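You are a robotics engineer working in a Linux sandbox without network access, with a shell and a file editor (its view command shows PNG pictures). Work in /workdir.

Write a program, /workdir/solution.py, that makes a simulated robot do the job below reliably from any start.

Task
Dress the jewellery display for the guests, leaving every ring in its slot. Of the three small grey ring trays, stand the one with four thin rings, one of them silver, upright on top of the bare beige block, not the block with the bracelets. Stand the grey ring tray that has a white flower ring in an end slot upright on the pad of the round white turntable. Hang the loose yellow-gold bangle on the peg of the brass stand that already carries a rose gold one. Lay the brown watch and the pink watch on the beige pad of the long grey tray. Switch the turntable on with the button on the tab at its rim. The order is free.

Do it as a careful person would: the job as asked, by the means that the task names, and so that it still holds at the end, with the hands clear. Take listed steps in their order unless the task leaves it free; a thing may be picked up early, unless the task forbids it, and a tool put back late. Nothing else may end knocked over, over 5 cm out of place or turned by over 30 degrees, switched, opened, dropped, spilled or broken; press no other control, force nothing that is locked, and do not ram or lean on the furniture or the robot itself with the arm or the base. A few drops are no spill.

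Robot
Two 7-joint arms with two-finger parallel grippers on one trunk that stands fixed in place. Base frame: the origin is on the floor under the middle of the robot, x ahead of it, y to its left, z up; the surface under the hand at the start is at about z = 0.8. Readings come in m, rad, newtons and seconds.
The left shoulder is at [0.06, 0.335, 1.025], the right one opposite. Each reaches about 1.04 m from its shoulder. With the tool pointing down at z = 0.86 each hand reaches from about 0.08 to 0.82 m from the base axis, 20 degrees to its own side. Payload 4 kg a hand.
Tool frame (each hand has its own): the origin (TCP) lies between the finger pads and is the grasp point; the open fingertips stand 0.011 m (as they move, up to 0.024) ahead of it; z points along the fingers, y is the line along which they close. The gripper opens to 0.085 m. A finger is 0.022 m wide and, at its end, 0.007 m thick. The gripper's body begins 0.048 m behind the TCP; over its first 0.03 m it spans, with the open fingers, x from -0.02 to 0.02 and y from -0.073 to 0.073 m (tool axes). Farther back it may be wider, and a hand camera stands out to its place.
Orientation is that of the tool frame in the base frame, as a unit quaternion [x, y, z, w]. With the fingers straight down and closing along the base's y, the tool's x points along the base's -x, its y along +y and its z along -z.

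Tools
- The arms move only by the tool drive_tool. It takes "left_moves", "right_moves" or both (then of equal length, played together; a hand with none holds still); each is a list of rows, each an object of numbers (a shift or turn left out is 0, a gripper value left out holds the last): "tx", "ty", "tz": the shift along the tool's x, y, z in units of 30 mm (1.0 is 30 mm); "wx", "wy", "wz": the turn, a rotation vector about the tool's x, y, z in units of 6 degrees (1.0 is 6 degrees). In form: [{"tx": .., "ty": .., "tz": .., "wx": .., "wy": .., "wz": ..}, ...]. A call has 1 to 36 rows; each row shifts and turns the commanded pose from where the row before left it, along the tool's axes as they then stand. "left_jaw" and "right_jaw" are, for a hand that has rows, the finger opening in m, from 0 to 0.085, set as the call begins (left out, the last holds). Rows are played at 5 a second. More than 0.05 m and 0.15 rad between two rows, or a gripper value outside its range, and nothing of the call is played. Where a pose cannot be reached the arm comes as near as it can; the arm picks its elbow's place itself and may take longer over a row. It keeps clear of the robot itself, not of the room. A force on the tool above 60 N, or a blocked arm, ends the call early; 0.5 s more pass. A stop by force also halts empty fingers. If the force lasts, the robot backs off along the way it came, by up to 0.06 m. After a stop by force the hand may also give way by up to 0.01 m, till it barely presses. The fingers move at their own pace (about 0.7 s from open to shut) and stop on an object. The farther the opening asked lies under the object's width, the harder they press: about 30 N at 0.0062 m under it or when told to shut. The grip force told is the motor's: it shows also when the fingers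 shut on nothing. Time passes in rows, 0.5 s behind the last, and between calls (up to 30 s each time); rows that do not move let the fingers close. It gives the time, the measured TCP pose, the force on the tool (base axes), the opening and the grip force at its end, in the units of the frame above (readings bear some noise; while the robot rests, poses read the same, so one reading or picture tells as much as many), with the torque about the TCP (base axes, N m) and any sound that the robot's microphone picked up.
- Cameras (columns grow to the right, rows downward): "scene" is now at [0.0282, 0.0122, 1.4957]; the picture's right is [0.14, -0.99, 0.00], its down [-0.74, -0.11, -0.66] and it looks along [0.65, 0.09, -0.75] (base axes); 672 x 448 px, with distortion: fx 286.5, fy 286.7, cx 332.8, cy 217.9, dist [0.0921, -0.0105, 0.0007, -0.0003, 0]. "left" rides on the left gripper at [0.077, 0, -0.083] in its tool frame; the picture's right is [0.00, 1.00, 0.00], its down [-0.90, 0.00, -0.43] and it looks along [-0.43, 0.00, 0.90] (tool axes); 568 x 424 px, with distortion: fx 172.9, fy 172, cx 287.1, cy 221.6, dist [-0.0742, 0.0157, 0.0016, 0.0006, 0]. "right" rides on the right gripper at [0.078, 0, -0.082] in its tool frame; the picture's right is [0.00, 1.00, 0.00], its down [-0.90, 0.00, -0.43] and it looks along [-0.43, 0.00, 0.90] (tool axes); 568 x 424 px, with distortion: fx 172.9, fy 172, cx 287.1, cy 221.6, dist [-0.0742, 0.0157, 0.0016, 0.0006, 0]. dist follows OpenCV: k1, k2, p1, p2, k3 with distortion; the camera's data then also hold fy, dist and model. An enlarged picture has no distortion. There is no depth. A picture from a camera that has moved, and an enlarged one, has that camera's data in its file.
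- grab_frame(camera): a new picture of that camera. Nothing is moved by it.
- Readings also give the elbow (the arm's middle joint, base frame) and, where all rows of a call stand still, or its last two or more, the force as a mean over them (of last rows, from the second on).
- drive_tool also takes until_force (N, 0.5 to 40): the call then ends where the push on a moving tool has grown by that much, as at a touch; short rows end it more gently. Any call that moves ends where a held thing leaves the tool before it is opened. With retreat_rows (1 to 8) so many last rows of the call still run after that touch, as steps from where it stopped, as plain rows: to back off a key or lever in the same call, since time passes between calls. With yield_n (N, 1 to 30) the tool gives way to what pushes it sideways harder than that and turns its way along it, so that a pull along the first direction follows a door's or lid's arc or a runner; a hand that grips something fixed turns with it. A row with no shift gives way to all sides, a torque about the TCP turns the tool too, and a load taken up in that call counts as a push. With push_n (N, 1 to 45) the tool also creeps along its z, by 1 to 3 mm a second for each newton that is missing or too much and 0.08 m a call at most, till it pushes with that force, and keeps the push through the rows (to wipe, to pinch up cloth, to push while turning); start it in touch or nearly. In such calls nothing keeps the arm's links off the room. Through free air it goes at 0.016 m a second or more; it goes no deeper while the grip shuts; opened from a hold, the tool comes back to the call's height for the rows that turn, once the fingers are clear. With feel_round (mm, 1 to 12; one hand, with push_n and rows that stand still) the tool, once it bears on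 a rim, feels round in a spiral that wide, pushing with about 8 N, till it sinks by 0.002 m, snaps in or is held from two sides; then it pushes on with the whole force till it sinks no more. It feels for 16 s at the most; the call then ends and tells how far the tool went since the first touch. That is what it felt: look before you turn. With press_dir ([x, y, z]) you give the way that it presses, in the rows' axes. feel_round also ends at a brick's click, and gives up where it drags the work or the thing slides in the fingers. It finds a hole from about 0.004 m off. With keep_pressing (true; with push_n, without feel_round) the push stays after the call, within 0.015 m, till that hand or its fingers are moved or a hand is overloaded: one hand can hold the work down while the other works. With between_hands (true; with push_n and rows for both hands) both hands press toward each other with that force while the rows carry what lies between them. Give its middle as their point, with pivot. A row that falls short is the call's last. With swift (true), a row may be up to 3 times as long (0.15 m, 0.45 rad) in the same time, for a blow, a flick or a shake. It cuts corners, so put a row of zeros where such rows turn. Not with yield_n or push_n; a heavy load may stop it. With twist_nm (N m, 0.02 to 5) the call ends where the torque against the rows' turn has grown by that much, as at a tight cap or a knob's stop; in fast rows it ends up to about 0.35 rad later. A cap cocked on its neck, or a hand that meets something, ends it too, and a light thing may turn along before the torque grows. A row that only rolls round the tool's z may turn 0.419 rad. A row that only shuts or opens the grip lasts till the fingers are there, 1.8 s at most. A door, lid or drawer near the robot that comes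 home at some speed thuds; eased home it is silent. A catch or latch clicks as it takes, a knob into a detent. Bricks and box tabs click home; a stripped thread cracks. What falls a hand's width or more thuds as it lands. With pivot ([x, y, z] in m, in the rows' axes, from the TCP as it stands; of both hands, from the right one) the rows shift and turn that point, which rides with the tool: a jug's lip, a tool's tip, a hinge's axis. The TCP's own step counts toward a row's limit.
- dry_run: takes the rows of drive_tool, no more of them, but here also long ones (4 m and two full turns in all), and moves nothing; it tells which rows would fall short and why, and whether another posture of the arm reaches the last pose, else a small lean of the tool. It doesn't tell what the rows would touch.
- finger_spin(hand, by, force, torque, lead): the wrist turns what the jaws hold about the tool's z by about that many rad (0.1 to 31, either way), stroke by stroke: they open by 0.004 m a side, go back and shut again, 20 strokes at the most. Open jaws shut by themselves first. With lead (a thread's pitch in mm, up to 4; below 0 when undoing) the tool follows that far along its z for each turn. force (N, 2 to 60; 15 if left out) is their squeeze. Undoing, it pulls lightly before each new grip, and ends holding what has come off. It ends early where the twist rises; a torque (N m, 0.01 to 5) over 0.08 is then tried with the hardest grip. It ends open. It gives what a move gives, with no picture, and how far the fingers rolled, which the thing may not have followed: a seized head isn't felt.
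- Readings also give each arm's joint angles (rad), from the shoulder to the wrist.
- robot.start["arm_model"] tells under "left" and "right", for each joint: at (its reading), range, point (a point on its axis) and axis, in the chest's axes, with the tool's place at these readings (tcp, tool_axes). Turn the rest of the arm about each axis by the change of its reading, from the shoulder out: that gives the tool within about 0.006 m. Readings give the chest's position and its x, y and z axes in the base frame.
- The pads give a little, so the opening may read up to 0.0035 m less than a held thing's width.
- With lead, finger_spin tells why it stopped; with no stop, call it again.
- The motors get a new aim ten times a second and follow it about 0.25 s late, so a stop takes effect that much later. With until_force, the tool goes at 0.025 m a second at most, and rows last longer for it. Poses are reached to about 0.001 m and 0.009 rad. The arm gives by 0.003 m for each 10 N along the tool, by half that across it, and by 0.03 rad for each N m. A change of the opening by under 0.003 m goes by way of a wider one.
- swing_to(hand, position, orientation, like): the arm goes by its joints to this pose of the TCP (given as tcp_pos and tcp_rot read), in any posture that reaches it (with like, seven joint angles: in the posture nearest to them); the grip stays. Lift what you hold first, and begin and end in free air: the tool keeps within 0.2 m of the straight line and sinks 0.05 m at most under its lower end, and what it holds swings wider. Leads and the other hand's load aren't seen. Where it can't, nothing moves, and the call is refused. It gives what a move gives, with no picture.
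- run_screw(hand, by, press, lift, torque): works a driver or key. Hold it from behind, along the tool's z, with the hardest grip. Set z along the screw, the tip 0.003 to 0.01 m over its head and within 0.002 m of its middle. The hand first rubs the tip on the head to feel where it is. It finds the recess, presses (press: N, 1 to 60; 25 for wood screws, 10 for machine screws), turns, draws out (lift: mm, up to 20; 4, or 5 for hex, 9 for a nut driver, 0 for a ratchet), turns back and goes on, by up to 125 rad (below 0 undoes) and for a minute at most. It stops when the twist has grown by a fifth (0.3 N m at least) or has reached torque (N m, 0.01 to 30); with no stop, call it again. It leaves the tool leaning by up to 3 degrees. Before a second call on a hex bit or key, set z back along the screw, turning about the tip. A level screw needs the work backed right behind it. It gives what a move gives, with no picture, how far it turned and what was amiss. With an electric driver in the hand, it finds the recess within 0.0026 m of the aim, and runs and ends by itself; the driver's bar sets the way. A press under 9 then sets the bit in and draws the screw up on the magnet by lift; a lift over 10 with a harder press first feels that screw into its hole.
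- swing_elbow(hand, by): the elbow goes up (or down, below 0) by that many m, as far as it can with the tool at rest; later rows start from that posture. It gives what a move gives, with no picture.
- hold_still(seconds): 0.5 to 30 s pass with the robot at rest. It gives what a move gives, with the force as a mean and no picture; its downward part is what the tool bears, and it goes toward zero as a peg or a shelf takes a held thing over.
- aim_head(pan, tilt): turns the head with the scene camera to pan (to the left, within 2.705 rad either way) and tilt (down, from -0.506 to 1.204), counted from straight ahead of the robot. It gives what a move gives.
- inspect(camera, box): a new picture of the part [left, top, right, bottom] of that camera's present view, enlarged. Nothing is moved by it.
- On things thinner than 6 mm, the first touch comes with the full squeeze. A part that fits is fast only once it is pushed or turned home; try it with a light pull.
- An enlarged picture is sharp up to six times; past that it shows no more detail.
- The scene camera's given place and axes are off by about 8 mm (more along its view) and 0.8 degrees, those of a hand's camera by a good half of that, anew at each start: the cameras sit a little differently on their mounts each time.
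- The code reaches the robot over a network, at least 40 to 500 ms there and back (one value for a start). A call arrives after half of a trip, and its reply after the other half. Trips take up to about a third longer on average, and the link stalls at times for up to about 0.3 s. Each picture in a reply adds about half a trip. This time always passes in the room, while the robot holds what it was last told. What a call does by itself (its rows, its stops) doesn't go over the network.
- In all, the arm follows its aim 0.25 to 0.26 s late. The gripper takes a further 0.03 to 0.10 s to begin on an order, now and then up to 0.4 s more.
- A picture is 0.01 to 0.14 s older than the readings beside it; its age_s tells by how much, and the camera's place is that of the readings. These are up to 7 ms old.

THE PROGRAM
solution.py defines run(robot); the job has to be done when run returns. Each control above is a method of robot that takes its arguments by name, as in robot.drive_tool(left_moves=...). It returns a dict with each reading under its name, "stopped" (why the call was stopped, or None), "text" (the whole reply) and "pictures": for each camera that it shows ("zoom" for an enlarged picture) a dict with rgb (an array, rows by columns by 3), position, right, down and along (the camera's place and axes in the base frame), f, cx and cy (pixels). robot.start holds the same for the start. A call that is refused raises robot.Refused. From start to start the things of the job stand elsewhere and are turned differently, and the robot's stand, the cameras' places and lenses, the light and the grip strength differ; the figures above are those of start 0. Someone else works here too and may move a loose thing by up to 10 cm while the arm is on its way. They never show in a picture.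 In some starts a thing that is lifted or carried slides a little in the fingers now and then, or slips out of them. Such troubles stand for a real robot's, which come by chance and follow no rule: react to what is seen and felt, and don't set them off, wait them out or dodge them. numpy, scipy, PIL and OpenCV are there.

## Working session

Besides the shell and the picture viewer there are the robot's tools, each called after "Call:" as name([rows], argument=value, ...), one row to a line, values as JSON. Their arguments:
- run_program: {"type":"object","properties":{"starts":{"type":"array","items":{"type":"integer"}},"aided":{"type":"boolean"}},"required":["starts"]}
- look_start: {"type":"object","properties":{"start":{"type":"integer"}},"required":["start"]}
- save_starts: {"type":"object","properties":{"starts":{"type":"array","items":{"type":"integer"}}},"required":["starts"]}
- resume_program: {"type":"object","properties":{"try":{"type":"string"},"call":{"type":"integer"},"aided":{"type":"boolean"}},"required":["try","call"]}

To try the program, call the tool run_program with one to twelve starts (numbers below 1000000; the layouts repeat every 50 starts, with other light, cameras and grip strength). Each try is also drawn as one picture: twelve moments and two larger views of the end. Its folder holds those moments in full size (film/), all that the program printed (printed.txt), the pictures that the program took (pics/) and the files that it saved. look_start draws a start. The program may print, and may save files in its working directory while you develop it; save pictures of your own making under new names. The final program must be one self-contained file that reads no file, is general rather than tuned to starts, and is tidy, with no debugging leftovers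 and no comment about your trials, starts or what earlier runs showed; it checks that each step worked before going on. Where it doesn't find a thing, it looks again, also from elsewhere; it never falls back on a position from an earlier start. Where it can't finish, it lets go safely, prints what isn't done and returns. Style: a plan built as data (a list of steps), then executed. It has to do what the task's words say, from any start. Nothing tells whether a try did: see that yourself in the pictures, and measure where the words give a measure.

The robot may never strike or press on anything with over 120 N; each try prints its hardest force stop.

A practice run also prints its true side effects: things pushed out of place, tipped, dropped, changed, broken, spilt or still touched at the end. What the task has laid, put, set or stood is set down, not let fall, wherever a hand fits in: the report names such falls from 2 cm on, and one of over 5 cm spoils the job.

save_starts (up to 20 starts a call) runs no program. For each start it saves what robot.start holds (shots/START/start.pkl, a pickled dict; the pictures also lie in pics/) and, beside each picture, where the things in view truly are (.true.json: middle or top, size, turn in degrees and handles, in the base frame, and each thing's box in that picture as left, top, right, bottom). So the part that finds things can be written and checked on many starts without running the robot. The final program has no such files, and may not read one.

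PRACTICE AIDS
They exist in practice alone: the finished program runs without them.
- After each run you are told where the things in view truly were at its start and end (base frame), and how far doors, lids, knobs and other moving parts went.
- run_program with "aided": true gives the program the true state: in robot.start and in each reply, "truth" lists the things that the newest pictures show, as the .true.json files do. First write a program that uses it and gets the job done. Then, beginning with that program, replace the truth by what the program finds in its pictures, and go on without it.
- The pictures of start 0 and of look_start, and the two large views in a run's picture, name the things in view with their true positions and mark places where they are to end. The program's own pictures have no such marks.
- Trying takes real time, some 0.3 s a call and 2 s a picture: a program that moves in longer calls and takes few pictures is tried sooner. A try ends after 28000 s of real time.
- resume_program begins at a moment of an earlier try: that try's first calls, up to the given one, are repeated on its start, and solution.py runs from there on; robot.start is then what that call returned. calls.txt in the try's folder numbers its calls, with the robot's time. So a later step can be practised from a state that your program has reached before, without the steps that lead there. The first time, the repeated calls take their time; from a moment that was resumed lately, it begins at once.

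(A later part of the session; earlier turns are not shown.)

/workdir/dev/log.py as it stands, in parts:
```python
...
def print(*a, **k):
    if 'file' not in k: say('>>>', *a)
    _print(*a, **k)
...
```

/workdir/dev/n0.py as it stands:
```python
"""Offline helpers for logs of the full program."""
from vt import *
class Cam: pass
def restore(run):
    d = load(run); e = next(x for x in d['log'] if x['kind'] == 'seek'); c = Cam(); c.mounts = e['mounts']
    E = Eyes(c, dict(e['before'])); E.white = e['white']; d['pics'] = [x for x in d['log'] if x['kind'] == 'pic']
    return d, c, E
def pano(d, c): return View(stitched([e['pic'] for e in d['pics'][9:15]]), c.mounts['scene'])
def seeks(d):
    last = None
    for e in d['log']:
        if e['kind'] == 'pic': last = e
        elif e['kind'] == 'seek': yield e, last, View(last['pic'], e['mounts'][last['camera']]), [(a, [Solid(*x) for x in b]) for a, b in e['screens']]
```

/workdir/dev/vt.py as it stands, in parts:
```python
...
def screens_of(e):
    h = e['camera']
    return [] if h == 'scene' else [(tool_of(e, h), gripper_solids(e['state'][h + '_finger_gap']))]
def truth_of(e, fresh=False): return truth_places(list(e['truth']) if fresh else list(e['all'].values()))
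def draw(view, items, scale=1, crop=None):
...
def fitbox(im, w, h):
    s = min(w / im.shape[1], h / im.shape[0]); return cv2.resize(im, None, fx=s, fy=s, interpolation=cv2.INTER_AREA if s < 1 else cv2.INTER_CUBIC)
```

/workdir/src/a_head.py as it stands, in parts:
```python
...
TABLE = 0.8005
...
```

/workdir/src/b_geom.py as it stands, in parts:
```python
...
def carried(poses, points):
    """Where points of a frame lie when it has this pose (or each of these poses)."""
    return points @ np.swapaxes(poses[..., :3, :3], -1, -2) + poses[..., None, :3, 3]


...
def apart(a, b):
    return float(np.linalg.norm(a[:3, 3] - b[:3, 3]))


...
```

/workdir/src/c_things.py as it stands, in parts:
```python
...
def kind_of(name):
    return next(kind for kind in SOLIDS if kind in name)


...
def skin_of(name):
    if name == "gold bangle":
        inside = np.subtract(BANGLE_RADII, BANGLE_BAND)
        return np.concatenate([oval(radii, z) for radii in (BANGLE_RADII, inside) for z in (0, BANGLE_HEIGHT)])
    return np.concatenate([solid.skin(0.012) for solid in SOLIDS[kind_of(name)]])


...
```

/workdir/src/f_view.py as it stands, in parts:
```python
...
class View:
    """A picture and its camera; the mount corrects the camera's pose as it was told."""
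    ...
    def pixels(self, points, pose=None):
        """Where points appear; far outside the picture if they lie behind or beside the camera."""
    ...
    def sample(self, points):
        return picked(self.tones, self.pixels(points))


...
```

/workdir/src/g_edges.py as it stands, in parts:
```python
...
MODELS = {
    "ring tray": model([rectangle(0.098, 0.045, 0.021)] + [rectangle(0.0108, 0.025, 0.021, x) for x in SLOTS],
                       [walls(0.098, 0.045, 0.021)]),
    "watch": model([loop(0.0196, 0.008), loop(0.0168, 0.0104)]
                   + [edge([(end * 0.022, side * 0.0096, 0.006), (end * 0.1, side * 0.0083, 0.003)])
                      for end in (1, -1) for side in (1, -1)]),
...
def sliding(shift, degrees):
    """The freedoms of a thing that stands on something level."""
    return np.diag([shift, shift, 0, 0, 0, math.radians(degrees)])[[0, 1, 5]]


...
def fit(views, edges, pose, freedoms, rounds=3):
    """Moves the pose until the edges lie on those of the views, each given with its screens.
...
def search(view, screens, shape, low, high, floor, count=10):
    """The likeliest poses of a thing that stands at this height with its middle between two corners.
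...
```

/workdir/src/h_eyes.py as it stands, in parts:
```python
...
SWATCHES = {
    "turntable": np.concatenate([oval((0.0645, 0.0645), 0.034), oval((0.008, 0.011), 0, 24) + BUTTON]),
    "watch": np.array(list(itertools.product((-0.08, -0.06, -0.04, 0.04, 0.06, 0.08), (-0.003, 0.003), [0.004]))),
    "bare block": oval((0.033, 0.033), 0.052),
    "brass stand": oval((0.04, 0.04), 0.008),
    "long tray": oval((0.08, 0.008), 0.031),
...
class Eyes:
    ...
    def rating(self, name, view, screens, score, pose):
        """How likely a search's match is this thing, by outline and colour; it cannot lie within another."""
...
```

Call:
run_program(starts=[54,55,10,11,12,13,14,15,17,19], aided=true)

```text
start 54: the program ran to its end; ended at 530 s after 269 calls; force stops 0; side effects: none; picture: runs/017_start54/film.png
truly, at the start (base frame, m): knot ring tray middle [0.733, -0.055, 0.811], turned 66.0 degrees; small block top top [0.37, 0.029, 0.852], turned -11.0 degrees; shell ring tray middle [0.619, 0.015, 0.811], turned 154.0 degrees; turntable pad top [0.399, -0.199, 0.834], turned -19.0 degrees; gold bangle middle [0.272, -0.409, 0.803], turned 98.0 degrees; bangle stand peg top [0.514, -0.431, 0.952], turned -141.0 degrees; brown watch middle [0.463, 0.385, 0.805], turned 177.0 degrees; watch tray pad top [0.813, 0.224, 0.832], turned -90.0 degrees; pink watch middle [0.281, 0.206, 0.805], turned 96.0 degrees; turntable switch middle [0.373, -0.276, 0.816], slid to -0.0 (shut 0.0, open 0.002); round rose gold bangle middle [0.533, -0.454, 0.922], turned -141.0 degrees; small display block middle [0.37, 0.029, 0.826], turned -13.0 degrees; rose gold butterfly bracelet chain middle [0.599, 0.13, 0.844]; brass bangle stand middle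 [0.522, -0.44, 0.878], turned -141.0 degrees; bracelet display block middle [0.618, 0.168, 0.827], turned -90.0 degrees; turntable plate middle [0.399, -0.199, 0.831], turned to 0.0 degrees (shut 0.0, open 360.0)
truly, at the end (base frame, m): knot ring tray middle [0.372, 0.028, 0.863], turned 122.0 degrees; small block top top [0.37, 0.029, 0.852], turned -11.0 degrees; shell ring tray middle [0.397, -0.199, 0.845], turned -79.0 degrees; turntable pad top [0.399, -0.199, 0.834], turned 100.0 degrees; gold bangle middle [0.507, -0.421, 0.924], turned 73.0 degrees; bangle stand peg top [0.514, -0.431, 0.952], turned -141.0 degrees; brown watch middle [0.837, 0.215, 0.838], turned -90.0 degrees; watch tray pad top [0.813, 0.223, 0.832], turned -90.0 degrees; pink watch middle [0.782, 0.224, 0.837], turned 90.0 degrees; turntable switch middle [0.373, -0.276, 0.816], slid to -0.0 (shut 0.0, open 0.002); round rose gold bangle middle [0.533, -0.454, 0.922], turned -141.0 degrees; brass bangle stand middle [0.522, -0.44, 0.878], turned -141.0 degrees; green ring dish middle [0.55, 0.64, 0.809], turned -90.0 degrees; guarantee card middle [0.55, -0.602, 0.8], turned -90.0 degrees; scale tare key middle [0.498, 0.764, 0.819], slid to -0.0 (shut 0.0, open 0.002); pink gift card middle [0.53, -0.685, 0.8], turned -2.0 degrees
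truly, parts that move: turntable switch slides from 0 (shut) to 2 (open) mm: -0 at the start, -0 to 1 on the way, -0 at the end; turntable plate turns from 0 (shut) to 360 (open) degrees: 0 at the start, 0 to 316.2 on the way, 316.2 at the end; pink ring box lid turns from 0 (shut) to 100 (open) degrees: -0 at the start, -0 to -0 on the way, -0 at the end; scale tare key slides from 0 (shut) to 2 (open) mm: -0 at the start, -0 to -0 on the way, -0 at the end; cleaning drawer slides from 0 (shut) to 280 (open) mm: 0 at the start, 0 to 0 on the way, 0 at the end; packing drawer slides from 0 (shut) to 280 (open) mm: 0 at the start, 0 to 0 on the way, 0 at the end; terminal clear key slides from 0 (shut) to 2 (open) mm: -0 at the start, -0 to -0 on the way, -0 at the end

start 55: the program ran to its end; ended at 480 s after 263 calls; force stops 0; side effects: none; picture: runs/017_start55/film.png
truly, at the start (base frame, m): knot ring tray middle [0.754, 0.107, 0.811], turned -123.0 degrees; small block top top [0.417, 0.08, 0.852], turned -170.0 degrees; shell ring tray middle [0.51, 0.291, 0.811], turned -35.0 degrees; turntable pad top [0.412, -0.151, 0.834], turned -46.0 degrees; gold bangle middle [0.243, -0.235, 0.803], turned -165.0 degrees; bangle stand peg top [0.497, -0.353, 0.952], turned 88.0 degrees; brown watch middle [0.501, 0.472, 0.805], turned -173.0 degrees; watch tray pad top [0.813, 0.324, 0.832], turned -90.0 degrees; pink watch middle [0.287, 0.474, 0.805], turned 111.0 degrees; turntable switch middle [0.354, -0.207, 0.816], slid to -0.0 (shut 0.0, open 0.002); round rose gold bangle middle [0.467, -0.352, 0.922], turned 88.0 degrees; turntable plate middle [0.412, -0.151, 0.831], turned to 0.0 degrees (shut 0.0, open 360.0); display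 turntable middle [0.403, -0.16, 0.813], turned -46.0 degrees; small display block middle [0.417, 0.08, 0.826], turned -172.0 degrees; brass bangle stand middle [0.484, -0.352, 0.877], turned 88.0 degrees; bracelet display block middle [0.618, 0.268, 0.827], turned -90.0 degrees
truly, at the end (base frame, m): knot ring tray middle [0.416, 0.08, 0.863], turned -172.0 degrees; small block top top [0.417, 0.08, 0.852], turned -170.0 degrees; shell ring tray middle [0.413, -0.153, 0.845], turned -4.0 degrees; turntable pad top [0.412, -0.151, 0.834], turned 41.0 degrees; gold bangle middle [0.486, -0.352, 0.922], turned -112.0 degrees; bangle stand peg top [0.497, -0.353, 0.952], turned 88.0 degrees; brown watch middle [0.833, 0.325, 0.837], turned -90.0 degrees; watch tray pad top [0.813, 0.324, 0.832], turned -90.0 degrees; pink watch middle [0.775, 0.322, 0.837], turned 90.0 degrees; turntable switch middle [0.354, -0.207, 0.816], slid to -0.0 (shut 0.0, open 0.002); round rose gold bangle middle [0.467, -0.352, 0.922], turned 88.0 degrees; terminal clear key middle [0.501, -0.676, 0.827], slid to -0.0 (shut 0.0, open 0.002); terminal zero key middle [0.501, -0.7, 0.827], slid to -0.0 (shut 0.0, open 0.002); terminal seven key middle [0.522, -0.676, 0.827], slid to -0.0 (shut 0.0, open 0.002); terminal enter key middle [0.501, -0.724, 0.827], slid to -0.0 (shut 0.0, open 0.002); terminal eight key middle [0.522, -0.7, 0.827], slid to -0.0 (shut 0.0, open 0.002)
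truly, parts that move: turntable switch slides from 0 (shut) to 2 (open) mm: -0 at the start, -0 to 0.9 on the way, -0 at the end; turntable plate turns from 0 (shut) to 360 (open) degrees: 0 at the start, 0 to 290 on the way, 290 at the end; terminal clear key slides from 0 (shut) to 2 (open) mm: -0 at the start, -0 to -0 on the way, -0 at the end; terminal zero key slides from 0 (shut) to 2 (open) mm: -0 at the start, -0 to -0 on the way, -0 at the end; terminal seven key slides from 0 (shut) to 2 (open) mm: -0 at the start, -0 to -0 on the way, -0 at the end; terminal enter key slides from 0 (shut) to 2 (open) mm: -0 at the start, -0 to -0 on the way, -0 at the end; terminal eight key slides from 0 (shut) to 2 (open) mm: -0 at the start, -0 to -0 on the way, -0 at the end; pink ring box lid turns from 0 (shut) to 100 (open) degrees: -0 at the start, -0 to -0 on the way, -0 at the end

start 10: the program ran to its end; ended at 664 s after 349 calls; force stops 0; side effects: ring knot rose was pushed out of place; picture: runs/017_start10/film.png
truly, at the start (base frame, m): knot ring tray middle [0.574, 0.18, 0.811], turned 3.0 degrees; small block top top [0.354, -0.008, 0.852], turned 9.0 degrees; shell ring tray middle [0.506, -0.214, 0.811], turned 27.0 degrees; turntable pad top [0.379, -0.159, 0.834], turned -87.0 degrees; gold bangle middle [0.29, -0.496, 0.803], turned 3.0 degrees; bangle stand peg top [0.472, -0.571, 0.952], turned 148.0 degrees; brown watch middle [0.624, 0.345, 0.806], turned -176.0 degrees; watch tray pad top [0.863, 0.224, 0.832], turned -90.0 degrees; pink watch middle [0.369, 0.168, 0.805], turned -160.0 degrees; turntable switch middle [0.298, -0.163, 0.816], slid to -0.0 (shut 0.0, open 0.002); turntable plate middle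 [0.379, -0.159, 0.831], turned to 0.0 degrees (shut 0.0, open 360.0); display turntable middle [0.367, -0.16, 0.813], turned -87.0 degrees; frosted rose bangle middle [0.687, -0.182, 0.817], turned -87.0 degrees; small display block middle [0.354, -0.008, 0.826], turned 6.0 degrees; wreath ring tray middle [0.595, -0.075, 0.811], turned -91.0 degrees; grey bangle plinth middle [0.7, -0.204, 0.808], turned -88.0 degrees
truly, at the end (base frame, m): knot ring tray middle [0.354, -0.008, 0.863], turned 6.0 degrees; small block top top [0.354, -0.008, 0.852], turned 9.0 degrees; shell ring tray middle [0.378, -0.159, 0.845], turned 156.0 degrees; turntable pad top [0.379, -0.159, 0.834], turned 21.0 degrees; gold bangle middle [0.477, -0.563, 0.928], turned -33.0 degrees; bangle stand peg top [0.472, -0.571, 0.952], turned 148.0 degrees; brown watch middle [0.891, 0.221, 0.837], turned 89.0 degrees; watch tray pad top [0.863, 0.224, 0.832], turned -90.0 degrees; pink watch middle [0.832, 0.223, 0.837], turned -90.0 degrees; turntable switch middle [0.298, -0.163, 0.816], slid to -0.0 (shut 0.0, open 0.002); round rose gold bangle middle [0.456, -0.597, 0.922], turned 148.0 degrees; brass bangle stand middle [0.466, -0.582, 0.877], turned 148.0 degrees; terminal clear key middle [0.551, -0.776, 0.827], slid to -0.0 (shut 0.0, open 0.002); scale tare key middle [0.548, 0.764, 0.819], slid to -0.0 (shut 0.0, open 0.002); pink gift card middle [0.58, -0.685, 0.8], turned -2.0 degrees; guarantee card middle [0.6, -0.602, 0.8], turned -90.0 degrees
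truly, parts that move: turntable switch slides from 0 (shut) to 2 (open) mm: -0 at the start, -0 to 1 on the way, -0 at the end; turntable plate turns from 0 (shut) to 360 (open) degrees: 0 at the start, 0 to 319.3 on the way, 319.3 at the end; scale tare key slides from 0 (shut) to 2 (open) mm: -0 at the start, -0 to -0 on the way, -0 at the end; terminal clear key slides from 0 (shut) to 2 (open) mm: -0 at the start, -0 to -0 on the way, -0 at the end; cleaning drawer slides from 0 (shut) to 280 (open) mm: 0 at the start, 0 to 0 on the way, 0 at the end; pink ring box lid turns from 0 (shut) to 100 (open) degrees: -0 at the start, -0 to -0 on the way, -0 at the end; packing drawer slides from 0 (shut) to 280 (open) mm: 0 at the start, 0 to 0 on the way, 0 at the end; terminal seven key slides from 0 (shut) to 2 (open) mm: -0 at the start, -0 to -0 on the way, -0 at the end
Trouble with 'lay the brown watch': the brown watch has slipped out of the fingers.
Trouble with 'lay the pink watch': the pink watch has slipped out of the fingers.
Trouble with 'stand the thin ring tray': the thin ring tray has slipped out of the fingers.

start 11: the program ran to its end; ended at 1649 s after 699 calls; force stops 0; side effects: none; picture: runs/017_start11/film.png
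truly, at the start (base frame, m): knot ring tray middle [0.723, -0.096, 0.811], turned -91.0 degrees; small block top top [0.363, 0.031, 0.852], turned -157.0 degrees; shell ring tray middle [0.48, 0.065, 0.811], turned 10.0 degrees; turntable pad top [0.394, -0.163, 0.834], turned -18.0 degrees; gold bangle middle [0.244, -0.573, 0.803], turned 94.0 degrees; bangle stand peg top [0.553, -0.369, 0.953], turned 138.0 degrees; brown watch middle [0.323, 0.372, 0.805], turned 171.0 degrees; watch tray pad top [0.758, 0.194, 0.832], turned -85.0 degrees; pink watch middle [0.234, 0.096, 0.805], turned -93.0 degrees; turntable switch middle [0.368, -0.24, 0.816], slid to -0.0 (shut 0.0, open 0.002); small display block middle [0.363, 0.031, 0.826], turned -160.0 degrees; rose gold butterfly bracelet chain middle [0.599, 0.13, 0.844]; bracelet display block middle [0.618, 0.168, 0.827], turned -90.0 degrees; round rose gold bangle middle [0.533, -0.392, 0.922], turned 138.0 degrees; wreath ring tray middle [0.545, -0.075, 0.811], turned -91.0 degrees; turntable plate middle [0.394, -0.163, 0.831], turned to 0.0 degrees (shut 0.0, open 360.0)
truly, at the end (base frame, m): knot ring tray middle [0.363, 0.029, 0.863], turned -25.0 degrees; small block top top [0.363, 0.031, 0.852], turned -157.0 degrees; shell ring tray middle [0.393, -0.164, 0.845], turned -162.0 degrees; turntable pad top [0.394, -0.163, 0.834], turned 153.0 degrees; gold bangle middle [0.244, -0.573, 0.803], turned 94.0 degrees; bangle stand peg top [0.553, -0.369, 0.953], turned 138.0 degrees; brown watch middle [0.788, 0.196, 0.837], turned -84.0 degrees; watch tray pad top [0.759, 0.194, 0.832], turned -85.0 degrees; pink watch middle [0.728, 0.191, 0.837], turned -85.0 degrees; turntable switch middle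 [0.368, -0.24, 0.816], slid to -0.0 (shut 0.0, open 0.002); round rose gold bangle middle [0.533, -0.392, 0.922], turned 138.0 degrees; dull gold band middle [0.535, 0.655, 0.805], turned -80.0 degrees; guarantee card middle [0.55, -0.602, 0.8], turned -90.0 degrees; green ring dish middle [0.55, 0.64, 0.809], turned -90.0 degrees; pink gift card middle [0.53, -0.685, 0.8], turned -2.0 degrees; terminal clear key middle [0.501, -0.776, 0.827], slid to -0.0 (shut 0.0, open 0.002)
truly, parts that move: turntable switch slides from 0 (shut) to 2 (open) mm: -0 at the start, -0 to 0.9 on the way, -0 at the end; turntable plate turns from 0 (shut) to 360 (open) degrees: 0 at the start, -0.1 to 361.2 on the way, 361.2 at the end; scale tare key slides from 0 (shut) to 2 (open) mm: -0 at the start, -0 to -0 on the way, -0 at the end; cleaning drawer slides from 0 (shut) to 280 (open) mm: 0 at the start, 0 to 0 on the way, 0 at the end; terminal clear key slides from 0 (shut) to 2 (open) mm: -0 at the start, -0 to -0 on the way, -0 at the end; pink ring box lid turns from 0 (shut) to 100 (open) degrees: -0 at the start, -0 to -0 on the way, -0 at the end; packing drawer slides from 0 (shut) to 280 (open) mm: 0 at the start, 0 to 0 on the way, 0 at the end; terminal zero key slides from 0 (shut) to 2 (open) mm: -0 at the start, -0 to -0 on the way, -0 at the end
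Trouble with 'hang the gold bangle': the gold bangle is not where it was last seen.
Trouble with 'hang the gold bangle': the gold bangle is not where it was last seen.
Trouble with 'hang the gold bangle': the gold bangle is not where it was last seen.
Trouble with 'hang the gold bangle': the fingers cannot get at the gold bangle.
Trouble with 'hang the gold bangle': the gold bangle is not where it was last seen.
Trouble with 'hang the gold bangle': the gold bangle is not where it was last seen.
Trouble with 'hang the gold bangle': the gold bangle is not where it was last seen.
Trouble with 'hang the gold bangle': the gold bangle is not where it was last seen.
Trouble with 'hang the gold bangle': the fingers cannot get at the gold bangle.
Trouble with 'hang the gold bangle': the gold bangle is not where it was last seen.
Trouble with 'hang the gold bangle': the gold bangle is not where it was last seen.
Trouble with 'hang the gold bangle': the gold bangle is not where it was last seen.
Not done: hang the gold bangle.

start 12: the program ran to its end; ended at 555 s after 274 calls; force stops 0; side effects: none; picture: runs/017_start12/film.png
truly, at the start (base frame, m): knot ring tray middle [0.77, 0.111, 0.811], turned 65.0 degrees; small block top top [0.346, 0.057, 0.852], turned -84.0 degrees; shell ring tray middle [0.679, 0.13, 0.811], turned 179.0 degrees; turntable pad top [0.337, -0.106, 0.834], turned -79.0 degrees; gold bangle middle [0.432, -0.301, 0.803], turned -95.0 degrees; bangle stand peg top [0.457, -0.504, 0.952], turned -13.0 degrees; brown watch middle [0.379, 0.382, 0.805], turned -101.0 degrees; watch tray pad top [0.813, 0.324, 0.832], turned -90.0 degrees; pink watch middle [0.472, 0.307, 0.805], turned -84.0 degrees; turntable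 switch middle [0.258, -0.122, 0.816], slid to -0.0 (shut 0.0, open 0.002); small display block middle [0.346, 0.057, 0.826], turned -87.0 degrees; wreath ring tray middle [0.545, 0.025, 0.811], turned -91.0 degrees; round rose gold bangle middle [0.464, -0.474, 0.922], turned -13.0 degrees; turntable plate middle [0.337, -0.106, 0.831], turned to 0.0 degrees (shut 0.0, open 360.0); bracelet display block middle [0.618, 0.268, 0.827], turned -90.0 degrees; display turntable middle [0.325, -0.108, 0.813], turned -79.0 degrees
truly, at the end (base frame, m): knot ring tray middle [0.348, 0.055, 0.863], turned 49.0 degrees; small block top top [0.346, 0.057, 0.852], turned -84.0 degrees; shell ring tray middle [0.337, -0.107, 0.845], turned -93.0 degrees; turntable pad top [0.337, -0.106, 0.834], turned 42.0 degrees; gold bangle middle [0.454, -0.511, 0.924], turned 16.0 degrees; bangle stand peg top [0.457, -0.504, 0.952], turned -13.0 degrees; brown watch middle [0.839, 0.321, 0.837], turned -89.0 degrees; watch tray pad top [0.813, 0.324, 0.832], turned -90.0 degrees; pink watch middle [0.78, 0.325, 0.837], turned -90.0 degrees; turntable switch middle [0.258, -0.122, 0.816], slid to -0.0 (shut 0.0, open 0.002); round rose gold bangle middle [0.464, -0.474, 0.922], turned -13.0 degrees; brass bangle stand middle [0.46, -0.491, 0.877], turned -13.0 degrees; terminal clear key middle [0.501, -0.676, 0.827], slid to -0.0 (shut 0.0, open 0.002); terminal zero key middle [0.501, -0.7, 0.827], slid to -0.0 (shut 0.0, open 0.002); terminal seven key middle [0.522, -0.676, 0.827], slid to -0.0 (shut 0.0, open 0.002); terminal enter key middle [0.501, -0.724, 0.827], slid to -0.0 (shut 0.0, open 0.002)
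truly, parts that move: turntable switch slides from 0 (shut) to 2 (open) mm: -0 at the start, -0 to 1 on the way, -0 at the end; turntable plate turns from 0 (shut) to 360 (open) degrees: 0 at the start, -0.4 to 315.8 on the way, 315.8 at the end; pink ring box lid turns from 0 (shut) to 100 (open) degrees: -0 at the start, -0 to -0 on the way, -0 at the end; terminal clear key slides from 0 (shut) to 2 (open) mm: -0 at the start, -0 to -0 on the way, -0 at the end; terminal zero key slides from 0 (shut) to 2 (open) mm: -0 at the start, -0 to -0 on the way, -0 at the end; terminal seven key slides from 0 (shut) to 2 (open) mm: -0 at the start, -0 to -0 on the way, -0 at the end; terminal enter key slides from 0 (shut) to 2 (open) mm: -0 at the start, -0 to -0 on the way, -0 at the end; cleaning drawer slides from 0 (shut) to 280 (open) mm: 0 at the start, 0 to 0 on the way, 0 at the end
Trouble with 'stand the thin ring tray': it found no way there; nothing moved.
Trouble with 'stand the thin ring tray': it found no way there; nothing moved.

start 13: the program ran to its end; ended at 625 s after 230 calls; force stops 0; side effects: none; picture: runs/017_start13/film.png
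truly, at the start (base frame, m): knot ring tray middle [0.841, -0.094, 0.811], turned -86.0 degrees; small block top top [0.505, -0.025, 0.852], turned -171.0 degrees; shell ring tray middle [0.705, -0.014, 0.811], turned 109.0 degrees; turntable pad top [0.423, -0.204, 0.834], turned -109.0 degrees; gold bangle middle [0.395, -0.365, 0.803], turned 98.0 degrees; bangle stand peg top [0.6, -0.302, 0.953], turned -95.0 degrees; brown watch middle [0.613, 0.175, 0.805], turned 88.0 degrees; watch tray pad top [0.869, 0.145, 0.832], turned -93.0 degrees; pink watch middle [0.343, 0.229, 0.805], turned -93.0 degrees; turntable switch middle [0.347, -0.177, 0.816], slid to -0.0 (shut 0.0, open 0.002); turntable plate middle [0.423, -0.204, 0.831], turned to 0.0 degrees (shut 0.0, open 360.0); display turntable middle [0.412, -0.2, 0.813], turned -109.0 degrees; round rose gold bangle middle [0.63, -0.305, 0.922], turned -95.0 degrees; small display block middle [0.505, -0.025, 0.826], turned -174.0 degrees; brass bangle stand middle [0.612, -0.304, 0.878], turned -95.0 degrees; bracelet display block middle [0.718, 0.118, 0.827], turned -90.0 degrees
truly, at the end (base frame, m): knot ring tray middle [0.841, -0.094, 0.811], turned -86.0 degrees; small block top top [0.505, -0.025, 0.852], turned -171.0 degrees; shell ring tray middle [0.705, -0.014, 0.811], turned 109.0 degrees; turntable pad top [0.423, -0.204, 0.834], turned -109.0 degrees; gold bangle middle [0.395, -0.365, 0.803], turned 98.0 degrees; bangle stand peg top [0.6, -0.302, 0.953], turned -95.0 degrees; brown watch middle [0.613, 0.175, 0.805], turned 88.0 degrees; watch tray pad top [0.869, 0.145, 0.832], turned -93.0 degrees; pink watch middle [0.343, 0.229, 0.805], turned -93.0 degrees; turntable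 switch middle [0.347, -0.177, 0.816], slid to -0.0 (shut 0.0, open 0.002); scale tare key middle [0.598, 0.714, 0.819], slid to -0.0 (shut 0.0, open 0.002); dull gold band middle [0.635, 0.605, 0.805], turned -80.0 degrees
truly, parts that move: turntable switch slides from 0 (shut) to 2 (open) mm: -0 at the start, -0 to -0 on the way, -0 at the end; turntable plate turns from 0 (shut) to 360 (open) degrees: 0 at the start, 0 to 0 on the way, 0 at the end; scale tare key slides from 0 (shut) to 2 (open) mm: -0 at the start, -0 to -0 on the way, -0 at the end; cleaning drawer slides from 0 (shut) to 280 (open) mm: 0 at the start, 0 to 0 on the way, 0 at the end; packing drawer slides from 0 (shut) to 280 (open) mm: 0 at the start, 0 to 0 on the way, 0 at the end
Trouble with 'tell apart the grey ring trays': the third ring tray is nowhere to be seen.
Trouble with 'tell apart the grey ring trays': the third ring tray is nowhere to be seen.
Trouble with 'tell apart the grey ring trays': the third ring tray is nowhere to be seen.
Trouble with 'tell apart the grey ring trays': the third ring tray is nowhere to be seen.
Trouble with 'tell apart the grey ring trays': the third ring tray is nowhere to be seen.
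Trouble with 'tell apart the grey ring trays': the third ring tray is nowhere to be seen.
Trouble with 'tell apart the grey ring trays': the third ring tray is nowhere to be seen.
Not done: tell apart the grey ring trays.
Not done: lay the brown watch.
Not done: lay the pink watch.
Not done: hang the gold bangle.
Not done: stand the thin ring tray.
Not done: stand the flower ring tray.
Not done: switch on the turntable.

start 14: the program ran to its end; ended at 478 s after 267 calls; force stops 0; side effects: none; picture: runs/017_start14/film.png
truly, at the start (base frame, m): knot ring tray middle [0.772, -0.015, 0.811], turned -36.0 degrees; small block top top [0.264, -0.017, 0.852], turned -48.0 degrees; shell ring tray middle [0.48, 0.123, 0.811], turned 161.0 degrees; turntable pad top [0.36, -0.18, 0.834], turned -90.0 degrees; gold bangle middle [0.321, -0.486, 0.803], turned -117.0 degrees; bangle stand peg top [0.519, -0.259, 0.953], turned 31.0 degrees; brown watch middle [0.423, 0.336, 0.805], turned -60.0 degrees; watch tray pad top [0.813, 0.224, 0.832], turned -90.0 degrees; pink watch middle [0.285, 0.312, 0.805], turned 92.0 degrees; turntable switch middle [0.279, -0.18, 0.816], slid to -0.0 (shut 0.0, open 0.002); round rose gold bangle middle [0.503, -0.234, 0.922], turned 31.0 degrees; turntable plate middle [0.36, -0.18, 0.831], turned to 0.0 degrees (shut 0.0, open 360.0); display turntable middle [0.348, -0.18, 0.813], turned -90.0 degrees; brass bangle stand middle [0.512, -0.248, 0.878], turned 31.0 degrees; small display block middle [0.264, -0.017, 0.826], turned -51.0 degrees; wreath ring tray middle [0.545, -0.075, 0.811], turned -91.0 degrees
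truly, at the end (base frame, m): knot ring tray middle [0.265, -0.017, 0.863], turned 39.0 degrees; small block top top [0.264, -0.017, 0.852], turned -48.0 degrees; shell ring tray middle [0.358, -0.177, 0.845], turned -146.0 degrees; turntable pad top [0.36, -0.18, 0.834], turned -55.0 degrees; gold bangle middle [0.524, -0.267, 0.924], turned 175.0 degrees; bangle stand peg top [0.519, -0.259, 0.953], turned 31.0 degrees; brown watch middle [0.843, 0.215, 0.837], turned 90.0 degrees; watch tray pad top [0.813, 0.223, 0.832], turned -90.0 degrees; pink watch middle [0.784, 0.223, 0.837], turned -90.0 degrees; turntable switch middle [0.279, -0.18, 0.816], slid to -0.0 (shut 0.0, open 0.002); green ring dish middle [0.55, 0.64, 0.809], turned -90.0 degrees; guarantee card middle [0.55, -0.602, 0.8], turned -90.0 degrees; terminal clear key middle [0.501, -0.776, 0.827], slid to -0.0 (shut 0.0, open 0.002); pink gift card middle [0.53, -0.685, 0.8], turned -2.0 degrees; terminal seven key middle [0.522, -0.776, 0.827], slid to -0.0 (shut 0.0, open 0.002); terminal zero key middle [0.501, -0.8, 0.827], slid to -0.0 (shut 0.0, open 0.002)
truly, parts that move: turntable switch slides from 0 (shut) to 2 (open) mm: -0 at the start, -0 to 0.9 on the way, -0 at the end; turntable plate turns from 0 (shut) to 360 (open) degrees: 0 at the start, 0 to 256.2 on the way, 256.2 at the end; scale tare key slides from 0 (shut) to 2 (open) mm: -0 at the start, -0 to -0 on the way, -0 at the end; terminal clear key slides from 0 (shut) to 2 (open) mm: -0 at the start, -0 to -0 on the way, -0 at the end; terminal seven key slides from 0 (shut) to 2 (open) mm: -0 at the start, -0 to -0 on the way, -0 at the end; terminal zero key slides from 0 (shut) to 2 (open) mm: -0 at the start, -0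 to -0 on the way, -0 at the end; cleaning drawer slides from 0 (shut) to 280 (open) mm: 0 at the start, 0 to 0 on the way, 0 at the end; pink ring box lid turns from 0 (shut) to 100 (open) degrees: -0 at the start, -0 to -0 on the way, -0 at the end

start 15: the program ran to its end; ended at 692 s after 380 calls; force stops 0; side effects: none; picture: runs/017_start15/film.png
truly, at the start (base frame, m): knot ring tray middle [0.501, 0.169, 0.811], turned -4.0 degrees; small block top top [0.32, 0.058, 0.852], turned -37.0 degrees; shell ring tray middle [0.537, 0.042, 0.811], turned -90.0 degrees; turntable pad top [0.359, -0.146, 0.834], turned -117.0 degrees; gold bangle middle [0.534, -0.39, 0.803], turned -86.0 degrees; bangle stand peg top [0.336, -0.467, 0.952], turned -116.0 degrees; brown watch middle [0.503, 0.398, 0.805], turned -61.0 degrees; watch tray pad top [0.813, 0.274, 0.832], turned -90.0 degrees; pink watch middle [0.273, 0.281, 0.805], turned 60.0 degrees; turntable switch middle [0.287, -0.11, 0.816], slid to -0.0 (shut 0.0, open 0.002); turntable plate middle [0.359, -0.146, 0.831], turned to 0.0 degrees (shut 0.0, open 360.0); display turntable middle [0.348, -0.141, 0.813], turned -117.0 degrees; rose gold butterfly bracelet chain middle [0.599, 0.18, 0.844]; small display block middle [0.32, 0.058, 0.826], turned -39.0 degrees; round rose gold bangle middle [0.363, -0.48, 0.922], turned -116.0 degrees; bracelet display block middle [0.618, 0.218, 0.827], turned -90.0 degrees
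truly, at the end (base frame, m): knot ring tray middle [0.319, 0.059, 0.863], turned -39.0 degrees; small block top top [0.32, 0.058, 0.852], turned -37.0 degrees; shell ring tray middle [0.359, -0.147, 0.845], turned 5.0 degrees; turntable pad top [0.359, -0.146, 0.834], turned -41.0 degrees; gold bangle middle [0.35, -0.474, 0.922], turned 5.0 degrees; bangle stand peg top [0.336, -0.467, 0.952], turned -116.0 degrees; brown watch middle [0.843, 0.272, 0.837], turned -91.0 degrees; watch tray pad top [0.813, 0.274, 0.832], turned -90.0 degrees; pink watch middle [0.782, 0.273, 0.837], turned 88.0 degrees; turntable switch middle [0.287, -0.11, 0.816], slid to -0.0 (shut 0.0, open 0.002); round rose gold bangle middle [0.363, -0.48, 0.922], turned -117.0 degrees; brass bangle stand middle [0.347, -0.473, 0.877], turned -116.0 degrees; terminal clear key middle [0.501, -0.726, 0.827], slid to -0.0 (shut 0.0, open 0.002); terminal zero key middle [0.501, -0.75, 0.827], slid to -0.0 (shut 0.0, open 0.002); terminal seven key middle [0.522, -0.726, 0.827], slid to -0.0 (shut 0.0, open 0.002); pink gift card middle [0.53, -0.635, 0.8], turned -2.0 degrees
truly, parts that move: turntable switch slides from 0 (shut) to 2 (open) mm: -0 at the start, -0 to 1 on the way, -0 at the end; turntable plate turns from 0 (shut) to 360 (open) degrees: 0 at the start, -0.6 to 311.5 on the way, 311.5 at the end; terminal clear key slides from 0 (shut) to 2 (open) mm: -0 at the start, -0 to -0 on the way, -0 at the end; terminal zero key slides from 0 (shut) to 2 (open) mm: -0 at the start, -0 to -0 on the way, -0 at the end; terminal seven key slides from 0 (shut) to 2 (open) mm: -0 at the start, -0 to -0 on the way, -0 at the end; cleaning drawer slides from 0 (shut) to 280 (open) mm: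 0 at the start, 0 to 0 on the way, 0 at the end; pink ring box lid turns from 0 (shut) to 100 (open) degrees: -0 at the start, -0 to -0 on the way, -0 at the end; packing drawer slides from 0 (shut) to 280 (open) mm: 0 at the start, 0 to 0 on the way, 0 at the end
Trouble with 'lay the brown watch': the brown watch has slipped out of the fingers.
Trouble with 'lay the brown watch': the brown watch has slipped out of the fingers.
Trouble with 'lay the pink watch': the pink watch has slipped out of the fingers.

start 17: the program ran to its end; ended at 526 s after 272 calls; force stops 0; side effects: none; picture: runs/017_start17/film.png
truly, at the start (base frame, m): knot ring tray middle [0.762, -0.04, 0.811], turned -43.0 degrees; small block top top [0.305, -0.022, 0.852], turned -65.0 degrees; shell ring tray middle [0.498, 0.025, 0.811], turned -46.0 degrees; turntable pad top [0.352, -0.205, 0.834], turned -94.0 degrees; gold bangle middle [0.412, -0.504, 0.803], turned 115.0 degrees; bangle stand peg top [0.424, -0.392, 0.952], turned 12.0 degrees; brown watch middle [0.432, 0.445, 0.805], turned 93.0 degrees; watch tray pad top [0.813, 0.224, 0.832], turned -90.0 degrees; pink watch middle [0.384, 0.203, 0.805], turned -36.0 degrees; turntable switch middle [0.271, -0.2, 0.816], slid to -0.0 (shut 0.0, open 0.002); round rose gold bangle middle [0.417, -0.362, 0.922], turned 12.0 degrees; brass bangle stand middle [0.421, -0.379, 0.877], turned 12.0 degrees; white shell ring middle [0.519, 0.045, 0.82], turned -46.0 degrees; pearl sprig ring middle [0.489, 0.017, 0.82], turned -46.0 degrees; rose gold marquise ring middle [0.473, 0.001, 0.82], turned -46.0 degrees; rose gold butterfly bracelet chain middle [0.599, 0.13, 0.844]
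truly, at the end (base frame, m): knot ring tray middle [0.307, -0.023, 0.863], turned 22.0 degrees; small block top top [0.305, -0.022, 0.852], turned -65.0 degrees; shell ring tray middle [0.352, -0.205, 0.845], turned 44.0 degrees; turntable pad top [0.352, -0.205, 0.834], turned -3.0 degrees; gold bangle middle [0.425, -0.398, 0.924], turned -142.0 degrees; bangle stand peg top [0.424, -0.392, 0.952], turned 12.0 degrees; brown watch middle [0.84, 0.223, 0.837], turned 90.0 degrees; watch tray pad top [0.813, 0.224, 0.832], turned -90.0 degrees; pink watch middle [0.78, 0.223, 0.837], turned 90.0 degrees; turntable switch middle [0.271, -0.2, 0.816], slid to -0.0 (shut 0.0, open 0.002); round rose gold bangle middle [0.417, -0.362, 0.922], turned 12.0 degrees; brass bangle stand middle [0.421, -0.379, 0.877], turned 12.0 degrees; guarantee card middle [0.55, -0.602, 0.8], turned -90.0 degrees; terminal clear key middle [0.501, -0.776, 0.827], slid to -0.0 (shut 0.0, open 0.002); green ring dish middle [0.55, 0.64, 0.809], turned -90.0 degrees; pink gift card middle [0.53, -0.685, 0.8], turned -2.0 degrees
truly, parts that move: turntable switch slides from 0 (shut) to 2 (open) mm: -0 at the start, -0 to 0.9 on the way, -0 at the end; pink ring box lid turns from 0 (shut) to 100 (open) degrees: -0 at the start, -0 to -0 on the way, -0 at the end; turntable plate turns from 0 (shut) to 360 (open) degrees: 0 at the start, 0 to 311.7 on the way, 311.7 at the end; scale tare key slides from 0 (shut) to 2 (open) mm: -0 at the start, -0 to -0 on the way, -0 at the end; cleaning drawer slides from 0 (shut) to 280 (open) mm: 0 at the start, 0 to 0 on the way, 0 at the end; packing drawer slides from 0 (shut) to 280 (open) mm: 0 at the start, 0 to 0 on the way, 0 at the end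; terminal clear key slides from 0 (shut) to 2 (open) mm: -0 at the start, -0 to -0 on the way, -0 at the end

start 19: the program ran to its end; ended at 625 s after 355 calls; force stops 0; side effects: none; picture: runs/017_start19/film.png
truly, at the start (base frame, m): knot ring tray middle [0.465, 0.055, 0.811], turned 136.0 degrees; small block top top [0.27, -0.141, 0.852], turned -40.0 degrees; shell ring tray middle [0.75, -0.075, 0.811], turned -125.0 degrees; turntable pad top [0.46, -0.21, 0.835], turned -113.0 degrees; gold bangle middle [0.292, -0.278, 0.803], turned -5.0 degrees; brown watch middle [0.522, 0.307, 0.805], turned 157.0 degrees; watch tray pad top [0.813, 0.224, 0.832], turned -90.0 degrees; pink watch middle [0.284, 0.341, 0.805], turned -78.0 degrees; turntable switch middle [0.385, -0.179, 0.816], slid to -0.0 (shut 0.0, open 0.002); round rose gold bangle middle [0.531, -0.478, 0.922], turned 40.0 degrees; turntable plate middle [0.46, -0.21, 0.832], turned to 0.0 degrees (shut 0.0, open 360.0); rose gold butterfly bracelet chain middle [0.599, 0.13, 0.844]; display turntable middle [0.449, -0.205, 0.814], turned -113.0 degrees; brass bangle stand middle [0.542, -0.491, 0.877], turned 40.0 degrees; bracelet display block middle [0.618, 0.168, 0.827], turned -90.0 degrees; wreath ring tray middle [0.545, -0.075, 0.811], turned -91.0 degrees
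truly, at the end (base frame, m): knot ring tray middle [0.273, -0.139, 0.863], turned 138.0 degrees; small block top top [0.27, -0.141, 0.852], turned -40.0 degrees; shell ring tray middle [0.461, -0.211, 0.846], turned -50.0 degrees; turntable pad top [0.46, -0.21, 0.835], turned -49.0 degrees; gold bangle middle [0.558, -0.511, 0.929], turned 38.0 degrees; bangle stand peg top [0.551, -0.501, 0.952], turned 40.0 degrees; brown watch middle [0.839, 0.223, 0.837], turned 89.0 degrees; watch tray pad top [0.813, 0.224, 0.832], turned -90.0 degrees; pink watch middle [0.778, 0.222, 0.837], turned 89.0 degrees; turntable switch middle [0.385, -0.179, 0.816], slid to -0.0 (shut 0.0, open 0.002); round rose gold bangle middle [0.531, -0.478, 0.922], turned 40.0 degrees; brass bangle stand middle [0.542, -0.491, 0.877], turned 40.0 degrees; guarantee card middle [0.55, -0.602, 0.8], turned -90.0 degrees; green ring dish middle [0.55, 0.64, 0.809], turned -90.0 degrees; pink gift card middle [0.53, -0.685, 0.8], turned -2.0 degrees; terminal clear key middle [0.501, -0.776, 0.827], slid to -0.0 (shut 0.0, open 0.002)
truly, parts that move: turntable switch slides from 0 (shut) to 2 (open) mm: -0 at the start, -0 to 1 on the way, -0 at the end; turntable plate turns from 0 (shut) to 360 (open) degrees: 0 at the start, 0 to 299.4 on the way, 299.4 at the end; pink ring box lid turns from 0 (shut) to 100 (open) degrees: -0 at the start, -0 to -0 on the way, -0 at the end; scale tare key slides from 0 (shut) to 2 (open) mm: -0 at the start, -0 to -0 on the way, -0 at the end; terminal clear key slides from 0 (shut) to 2 (open) mm: -0 at the start, -0 to -0 on the way, -0 at the end; cleaning drawer slides from 0 (shut) to 280 (open) mm: 0 at the start, 0 to 0 on the way, 0 at the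 end; packing drawer slides from 0 (shut) to 280 (open) mm: 0 at the start, 0 to 0 on the way, 0 at the end
Trouble with 'lay the pink watch': the pink watch has slipped out of the fingers.
Trouble with 'lay the pink watch': the pink watch has slipped out of the fingers.
Trouble with 'lay the pink watch': the fingers did not close on the pink watch.
```

```bash
cd /workdir; head -12 runs/017_start13/trace.txt | cut -c1-170; echo; grep -n -E "stock|bangle" runs/017_start11/trace.txt | head -24 | cut -c1-170; echo; grep -n -B8 -A8 -m1 "REFUSED" runs/017_start12/trace.txt | cut -c1-220; echo; grep -n -B10 -A12 "thin ring tray has slipped" runs/017_start10/trace.txt | cut -c1-170
```

```text
  59.7 stock missing ['green ring tray', 'third ring tray']
  59.7 stock missing ['green ring tray', 'third ring tray']
  59.7 == step survey table True call 32 real 246
  59.7 seek thin ring tray scene pic 15 ok [-194.8  -30.5   -0. ] -4 BIG
  59.7 seek flower ring tray scene pic 16 ok [-0.8  0.1 -0. ] 0
  59.7 seek third ring tray scene pic 22 MISS 
 105.4 seek third ring tray left pic 23 MISS 
 112.3 seek third ring tray left pic 24 MISS 
 119.3 seek third ring tray left pic 25 MISS 
 126.0 seek third ring tray left pic 26 MISS 
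 138.9 seek third ring tray right pic 27 MISS 
 146.8 seek third ring tray right pic 28 MISS 

2:  73.9 stock missing []
3:  73.9 stock missing []
47: 304.9 seek gold bangle scene pic 42 MISS [-2.2  3.6  0.5] 7
48: 313.4 seek gold bangle right pic 43 MISS [-2.2  3.6  0.5] 7
49: 319.5 seek gold bangle right pic 44 MISS [-2.2  3.6  0.5] 7
50: 324.0 seek gold bangle scene pic 50 MISS [-2.2  3.6  0.5] 7
51: 337.0 seek gold bangle left pic 51 MISS [-2.2  3.6  0.5] 7
52: 343.9 seek gold bangle left pic 52 MISS [-2.2  3.6  0.5] 7
53: 351.0 seek gold bangle left pic 53 MISS [-2.2  3.6  0.5] 7
54: 357.5 seek gold bangle left pic 54 MISS [-2.2  3.6  0.5] 7
55: 370.2 seek gold bangle right pic 55 ok [460.6  91.4   0.5] -44 BIG
56: 370.2 choose gold bangle right g2 w30 lean 40/30
57: 382.8 seek gold bangle right pic 56 MISS [460.6  91.4   0.5] -44 BIG
58: 386.1 seek gold bangle right pic 57 MISS [460.6  91.4   0.5] -44 BIG
59: 389.6 seek gold bangle right pic 58 MISS [460.6  91.4   0.5] -44 BIG
60: 393.2 seek gold bangle right pic 59 MISS [460.6  91.4   0.5] -44 BIG
61: 393.2 >>> Trouble with 'hang the gold bangle': the gold bangle is not where it was last seen.
63: 400.1 seek gold bangle scene pic 61 MISS [460.6  91.4   0.5] -44 BIG
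64: 409.1 seek gold bangle right pic 62 MISS [460.6  91.4   0.5] -44 BIG
65: 420.1 seek gold bangle right pic 63 MISS [460.6  91.4   0.5] -44 BIG
66: 429.0 seek gold bangle scene pic 69 MISS [460.6  91.4   0.5] -44 BIG
67: 442.8 seek gold bangle left pic 70 MISS [460.6  91.4   0.5] -44 BIG
68: 449.7 seek gold bangle left pic 71 MISS [460.6  91.4   0.5] -44 BIG
69: 456.8 seek gold bangle left pic 72 MISS [460.6  91.4   0.5] -44 BIG

50- 288.4 seek gold bangle right pic 45 ok [ 0.8 -0.4  0.5] 2
51- 297.9 picked 0.0541 call 142
52- 297.9 choose gold bangle right g12 w0 lean 30/60
53- 312.6 seek brass stand right pic 46 ok [-0.1  0.2  0.5] -1
54- 312.6 choose gold bangle right g12 w0 lean 30/60
55- 334.6 let go call 155
56- 338.2 seek gold bangle right pic 47 ok [-0.1  1.9 -0.2] 59
57- 338.2 == step hang gold bangle True call 159 real 677
58: 345.7 REFUSED swing_to it found no way there; nothing moved
59- 345.7 >>> Trouble with 'stand the thin ring tray': it found no way there; nothing moved.
60- 346.9 REFUSED swing_to it found no way there; nothing moved
61- 346.9 >>> Trouble with 'stand the thin ring tray': it found no way there; nothing moved.
62- 364.3 swing None
63- 364.3 seek bare block scene pic 48 ok [0.3 1.3 0.5] 0
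64- 364.3 seek thin ring tray scene pic 49 ok [-0.8  1.5 -0. ] 0
65- 364.3 choose thin ring tray left g18 w0 lean 20/20
66- 374.5 seek thin ring tray left pic 50 ok [-2.4  0.5 -0. ] 0

79- 442.8 seek bare block scene pic 60 ok [0.1 0.9 0.5] -0
80- 442.8 seek thin ring tray scene pic 61 ok [ 0.6  0.2 -0. ] 0
81- 442.8 choose thin ring tray left g209 w0 lean 14/14
82- 456.4 seek thin ring tray left pic 62 ok [-0.6  1.  -0. ] 0
83- 460.8 seek thin ring tray left pic 63 ok [-0.3  1.3 -0. ] 0
84- 468.7 seek thin ring tray left pic 64 ok [-0.4  1.4 -0. ] 0
85- 478.5 picked 0.0454 call 239
86- 478.5 choose thin ring tray left g209 w0 lean 14/14
87- 483.6 stop call 241 left None [0.4599, 0.0834, 0.8629] [-0.7, -0.3, 0.3] 0.0358 stopped in row 12 (left hand): the held thing left the tool; the commanded pose 
88- 488.0 let go call 243
89: 488.0 >>> Trouble with 'stand the thin ring tray': the thin ring tray has slipped out of the fingers.
90- 496.7 TRUTH moved knot ring tray [0.574 0.18  0.811] [0.5   0.134 0.811]
91- 496.7 seek bare block scene pic 65 ok [-0.   0.7  0.5] -0
92- 496.7 seek thin ring tray scene pic 66 ok [-0.5  1.5 -0. ] -0
93- 496.7 choose thin ring tray left g2 w0 lean 0/0
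94- 505.6 seek thin ring tray left pic 67 ok [-1.1  0.6 -0. ] -1
95- 509.7 seek thin ring tray left pic 68 ok [-0.9  0.4 -0. ] -1
96- 516.6 seek thin ring tray left pic 69 ok [-1.1  1.4 -0. ] -1
97- 525.6 picked 0.0442 call 265
98- 525.6 choose thin ring tray left g2 w0 lean 0/0
99- 530.0 seek bare block left pic 70 ok [-0.5  0.5  0.5] -0
100- 530.0 choose thin ring tray left g2 w0 lean 0/0
101- 538.8 stop call 273 left 2.0 [0.3537, -0.0068, 0.8813] [0.0, 0.2, 0.2] 0.0442 stopped in row 13 (left hand): the force on the tool changed by as much as was a
```

```bash
cd /workdir/dev; export OMP_NUM_THREADS=1 OPENBLAS_NUM_THREADS=1; cat > n8.py <<'E'
"""n8.py run name pic...: crops round the true place of a thing, with the model drawn at the truth in every second."""
from n0 import *
d,c,E=restore(sys.argv[1]); name=sys.argv[2]; ims=[]
for k in sys.argv[3:]:
    e=d['pics'][int(k)] if k!='p' else d['pics'][14]
    v=View(e['pic'],c.mounts[e['camera']]) if k!='p' else pano(d,c)
    P=truth_of(e); T=P.get(name, truth_of(d['pics'][-1]).get(name))
    px=v.pixels(carried(T,skin_of(name))); m=px.mean(0); h=max(np.ptp(px,axis=0).max()*1.1,40)
    im=cv2.getRectSubPix(v.rgb[...,::-1].copy(),(int(2*h),int(2*h)),tuple(m.astype(float))); ims.append(cv2.resize(im,(300,300),interpolation=cv2.INTER_CUBIC))
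    sc=screens_of(e); shape=MODELS[kind_of(name)]
    ms=search(v,sc,shape,T[:2,3]-0.05,T[:2,3]+0.05,TABLE,6)
    near=[(round(float(s),2),round(1000*apart(p,T)),round(float(E.rating(name,v,sc,s,p)),2)) for s,p in ms]
    f=fit([(v,sc)],shape.edges,T,sliding(0.004,4))
    _,r,b=(v.sample(carried(f.pose,SWATCHES[kind_of(name)]))-E.white).T
    print(k,e['camera'],near,'fit',round(f.score,2),f.count,'of',len(shape.edges),'warm',np.median(r-b).round(2),'tint',np.median(r+b).round(2))
cv2.imwrite('/workdir/view/a.png',np.hstack(ims))
E
python3 n8.py 017_start11 'gold bangle' p 42 43 44; cp ../view/a.png /tmp/1.png; python3 n8.py 017_start13 'third ring tray' p; python3 n8.py 017_start13 'thin ring tray' p 15 22; python3 - <<'E'
from n0 import *
d,c,E=restore('017_start13'); v=pano(d,c)
im=draw(v,[(p,MODELS[kind_of(n)].outline,[],(0,0,255)) for n,p in E.places.items()])
a=cv2.imread('/tmp/1.png'); im=fitbox(im,1200,700); out=np.zeros((300+im.shape[0],1200,3),np.uint8); out[:300]=a; out[300:,:im.shape[1]]=im
cv2.imwrite('/workdir/view/a.png',out); print({n:np.round(p[:2,3],2).tolist() for n,p in E.places.items()})
E
```

```text
p scene [(0.72, 4, 0.71), (0.11, 61, 0.1), (0.11, 50, 0.11)] fit 0.09 86 of 86 warm 0.87 tint -0.13
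42 scene [(0.73, 4, 0.71), (0.12, 65, 0.1), (0.11, 50, 0.11)] fit 0.14 86 of 86 warm 0.83 tint -0.12
43 right [(0.58, 3, 0.56), (0.12, 54, 0.02), (0.1, 52, 0.07)] fit 0.15 86 of 86 warm 0.72 tint -0.13
44 right [(0.51, 4, 0.49), (0.15, 52, 0.12), (0.13, 57, -0.03), (0.11, 51, 0.08)] fit 0.12 86 of 86 warm 0.71 tint -0.14
p scene [(0.57, 2, 0.0), (0.18, 52, 0.07), (0.15, 55, 0.03)] fit 0.28 182 of 222 warm 0.28 tint 0.03
p scene [(0.58, 0, 0.0), (0.13, 44, 0.02), (0.12, 38, 0.0)] fit 0.21 182 of 222 warm 0.31 tint 0.04
15 scene [(0.14, 24, 0.0)] fit 0.36 37 of 222 warm 0.25 tint -0.0
22 scene [] fit 0.0 0 of 222 warm 0.3 tint -0.15
{'turntable': [0.42, -0.2], 'pink watch': [0.34, 0.23], 'brown watch': [0.61, 0.18], 'bare block': [0.51, -0.02], 'brass stand': [0.62, -0.3], 'long tray': [0.87, 0.15], 'gold bangle': [0.4, -0.37], 'pink ring tray': [0.84, -0.09], 'thin ring tray': [0.65, -0.12], 'flower ring tray': [0.7, -0.01], 'bracelet block': [0.72, 0.12], 'plinth': [0.75, -0.25]}
```

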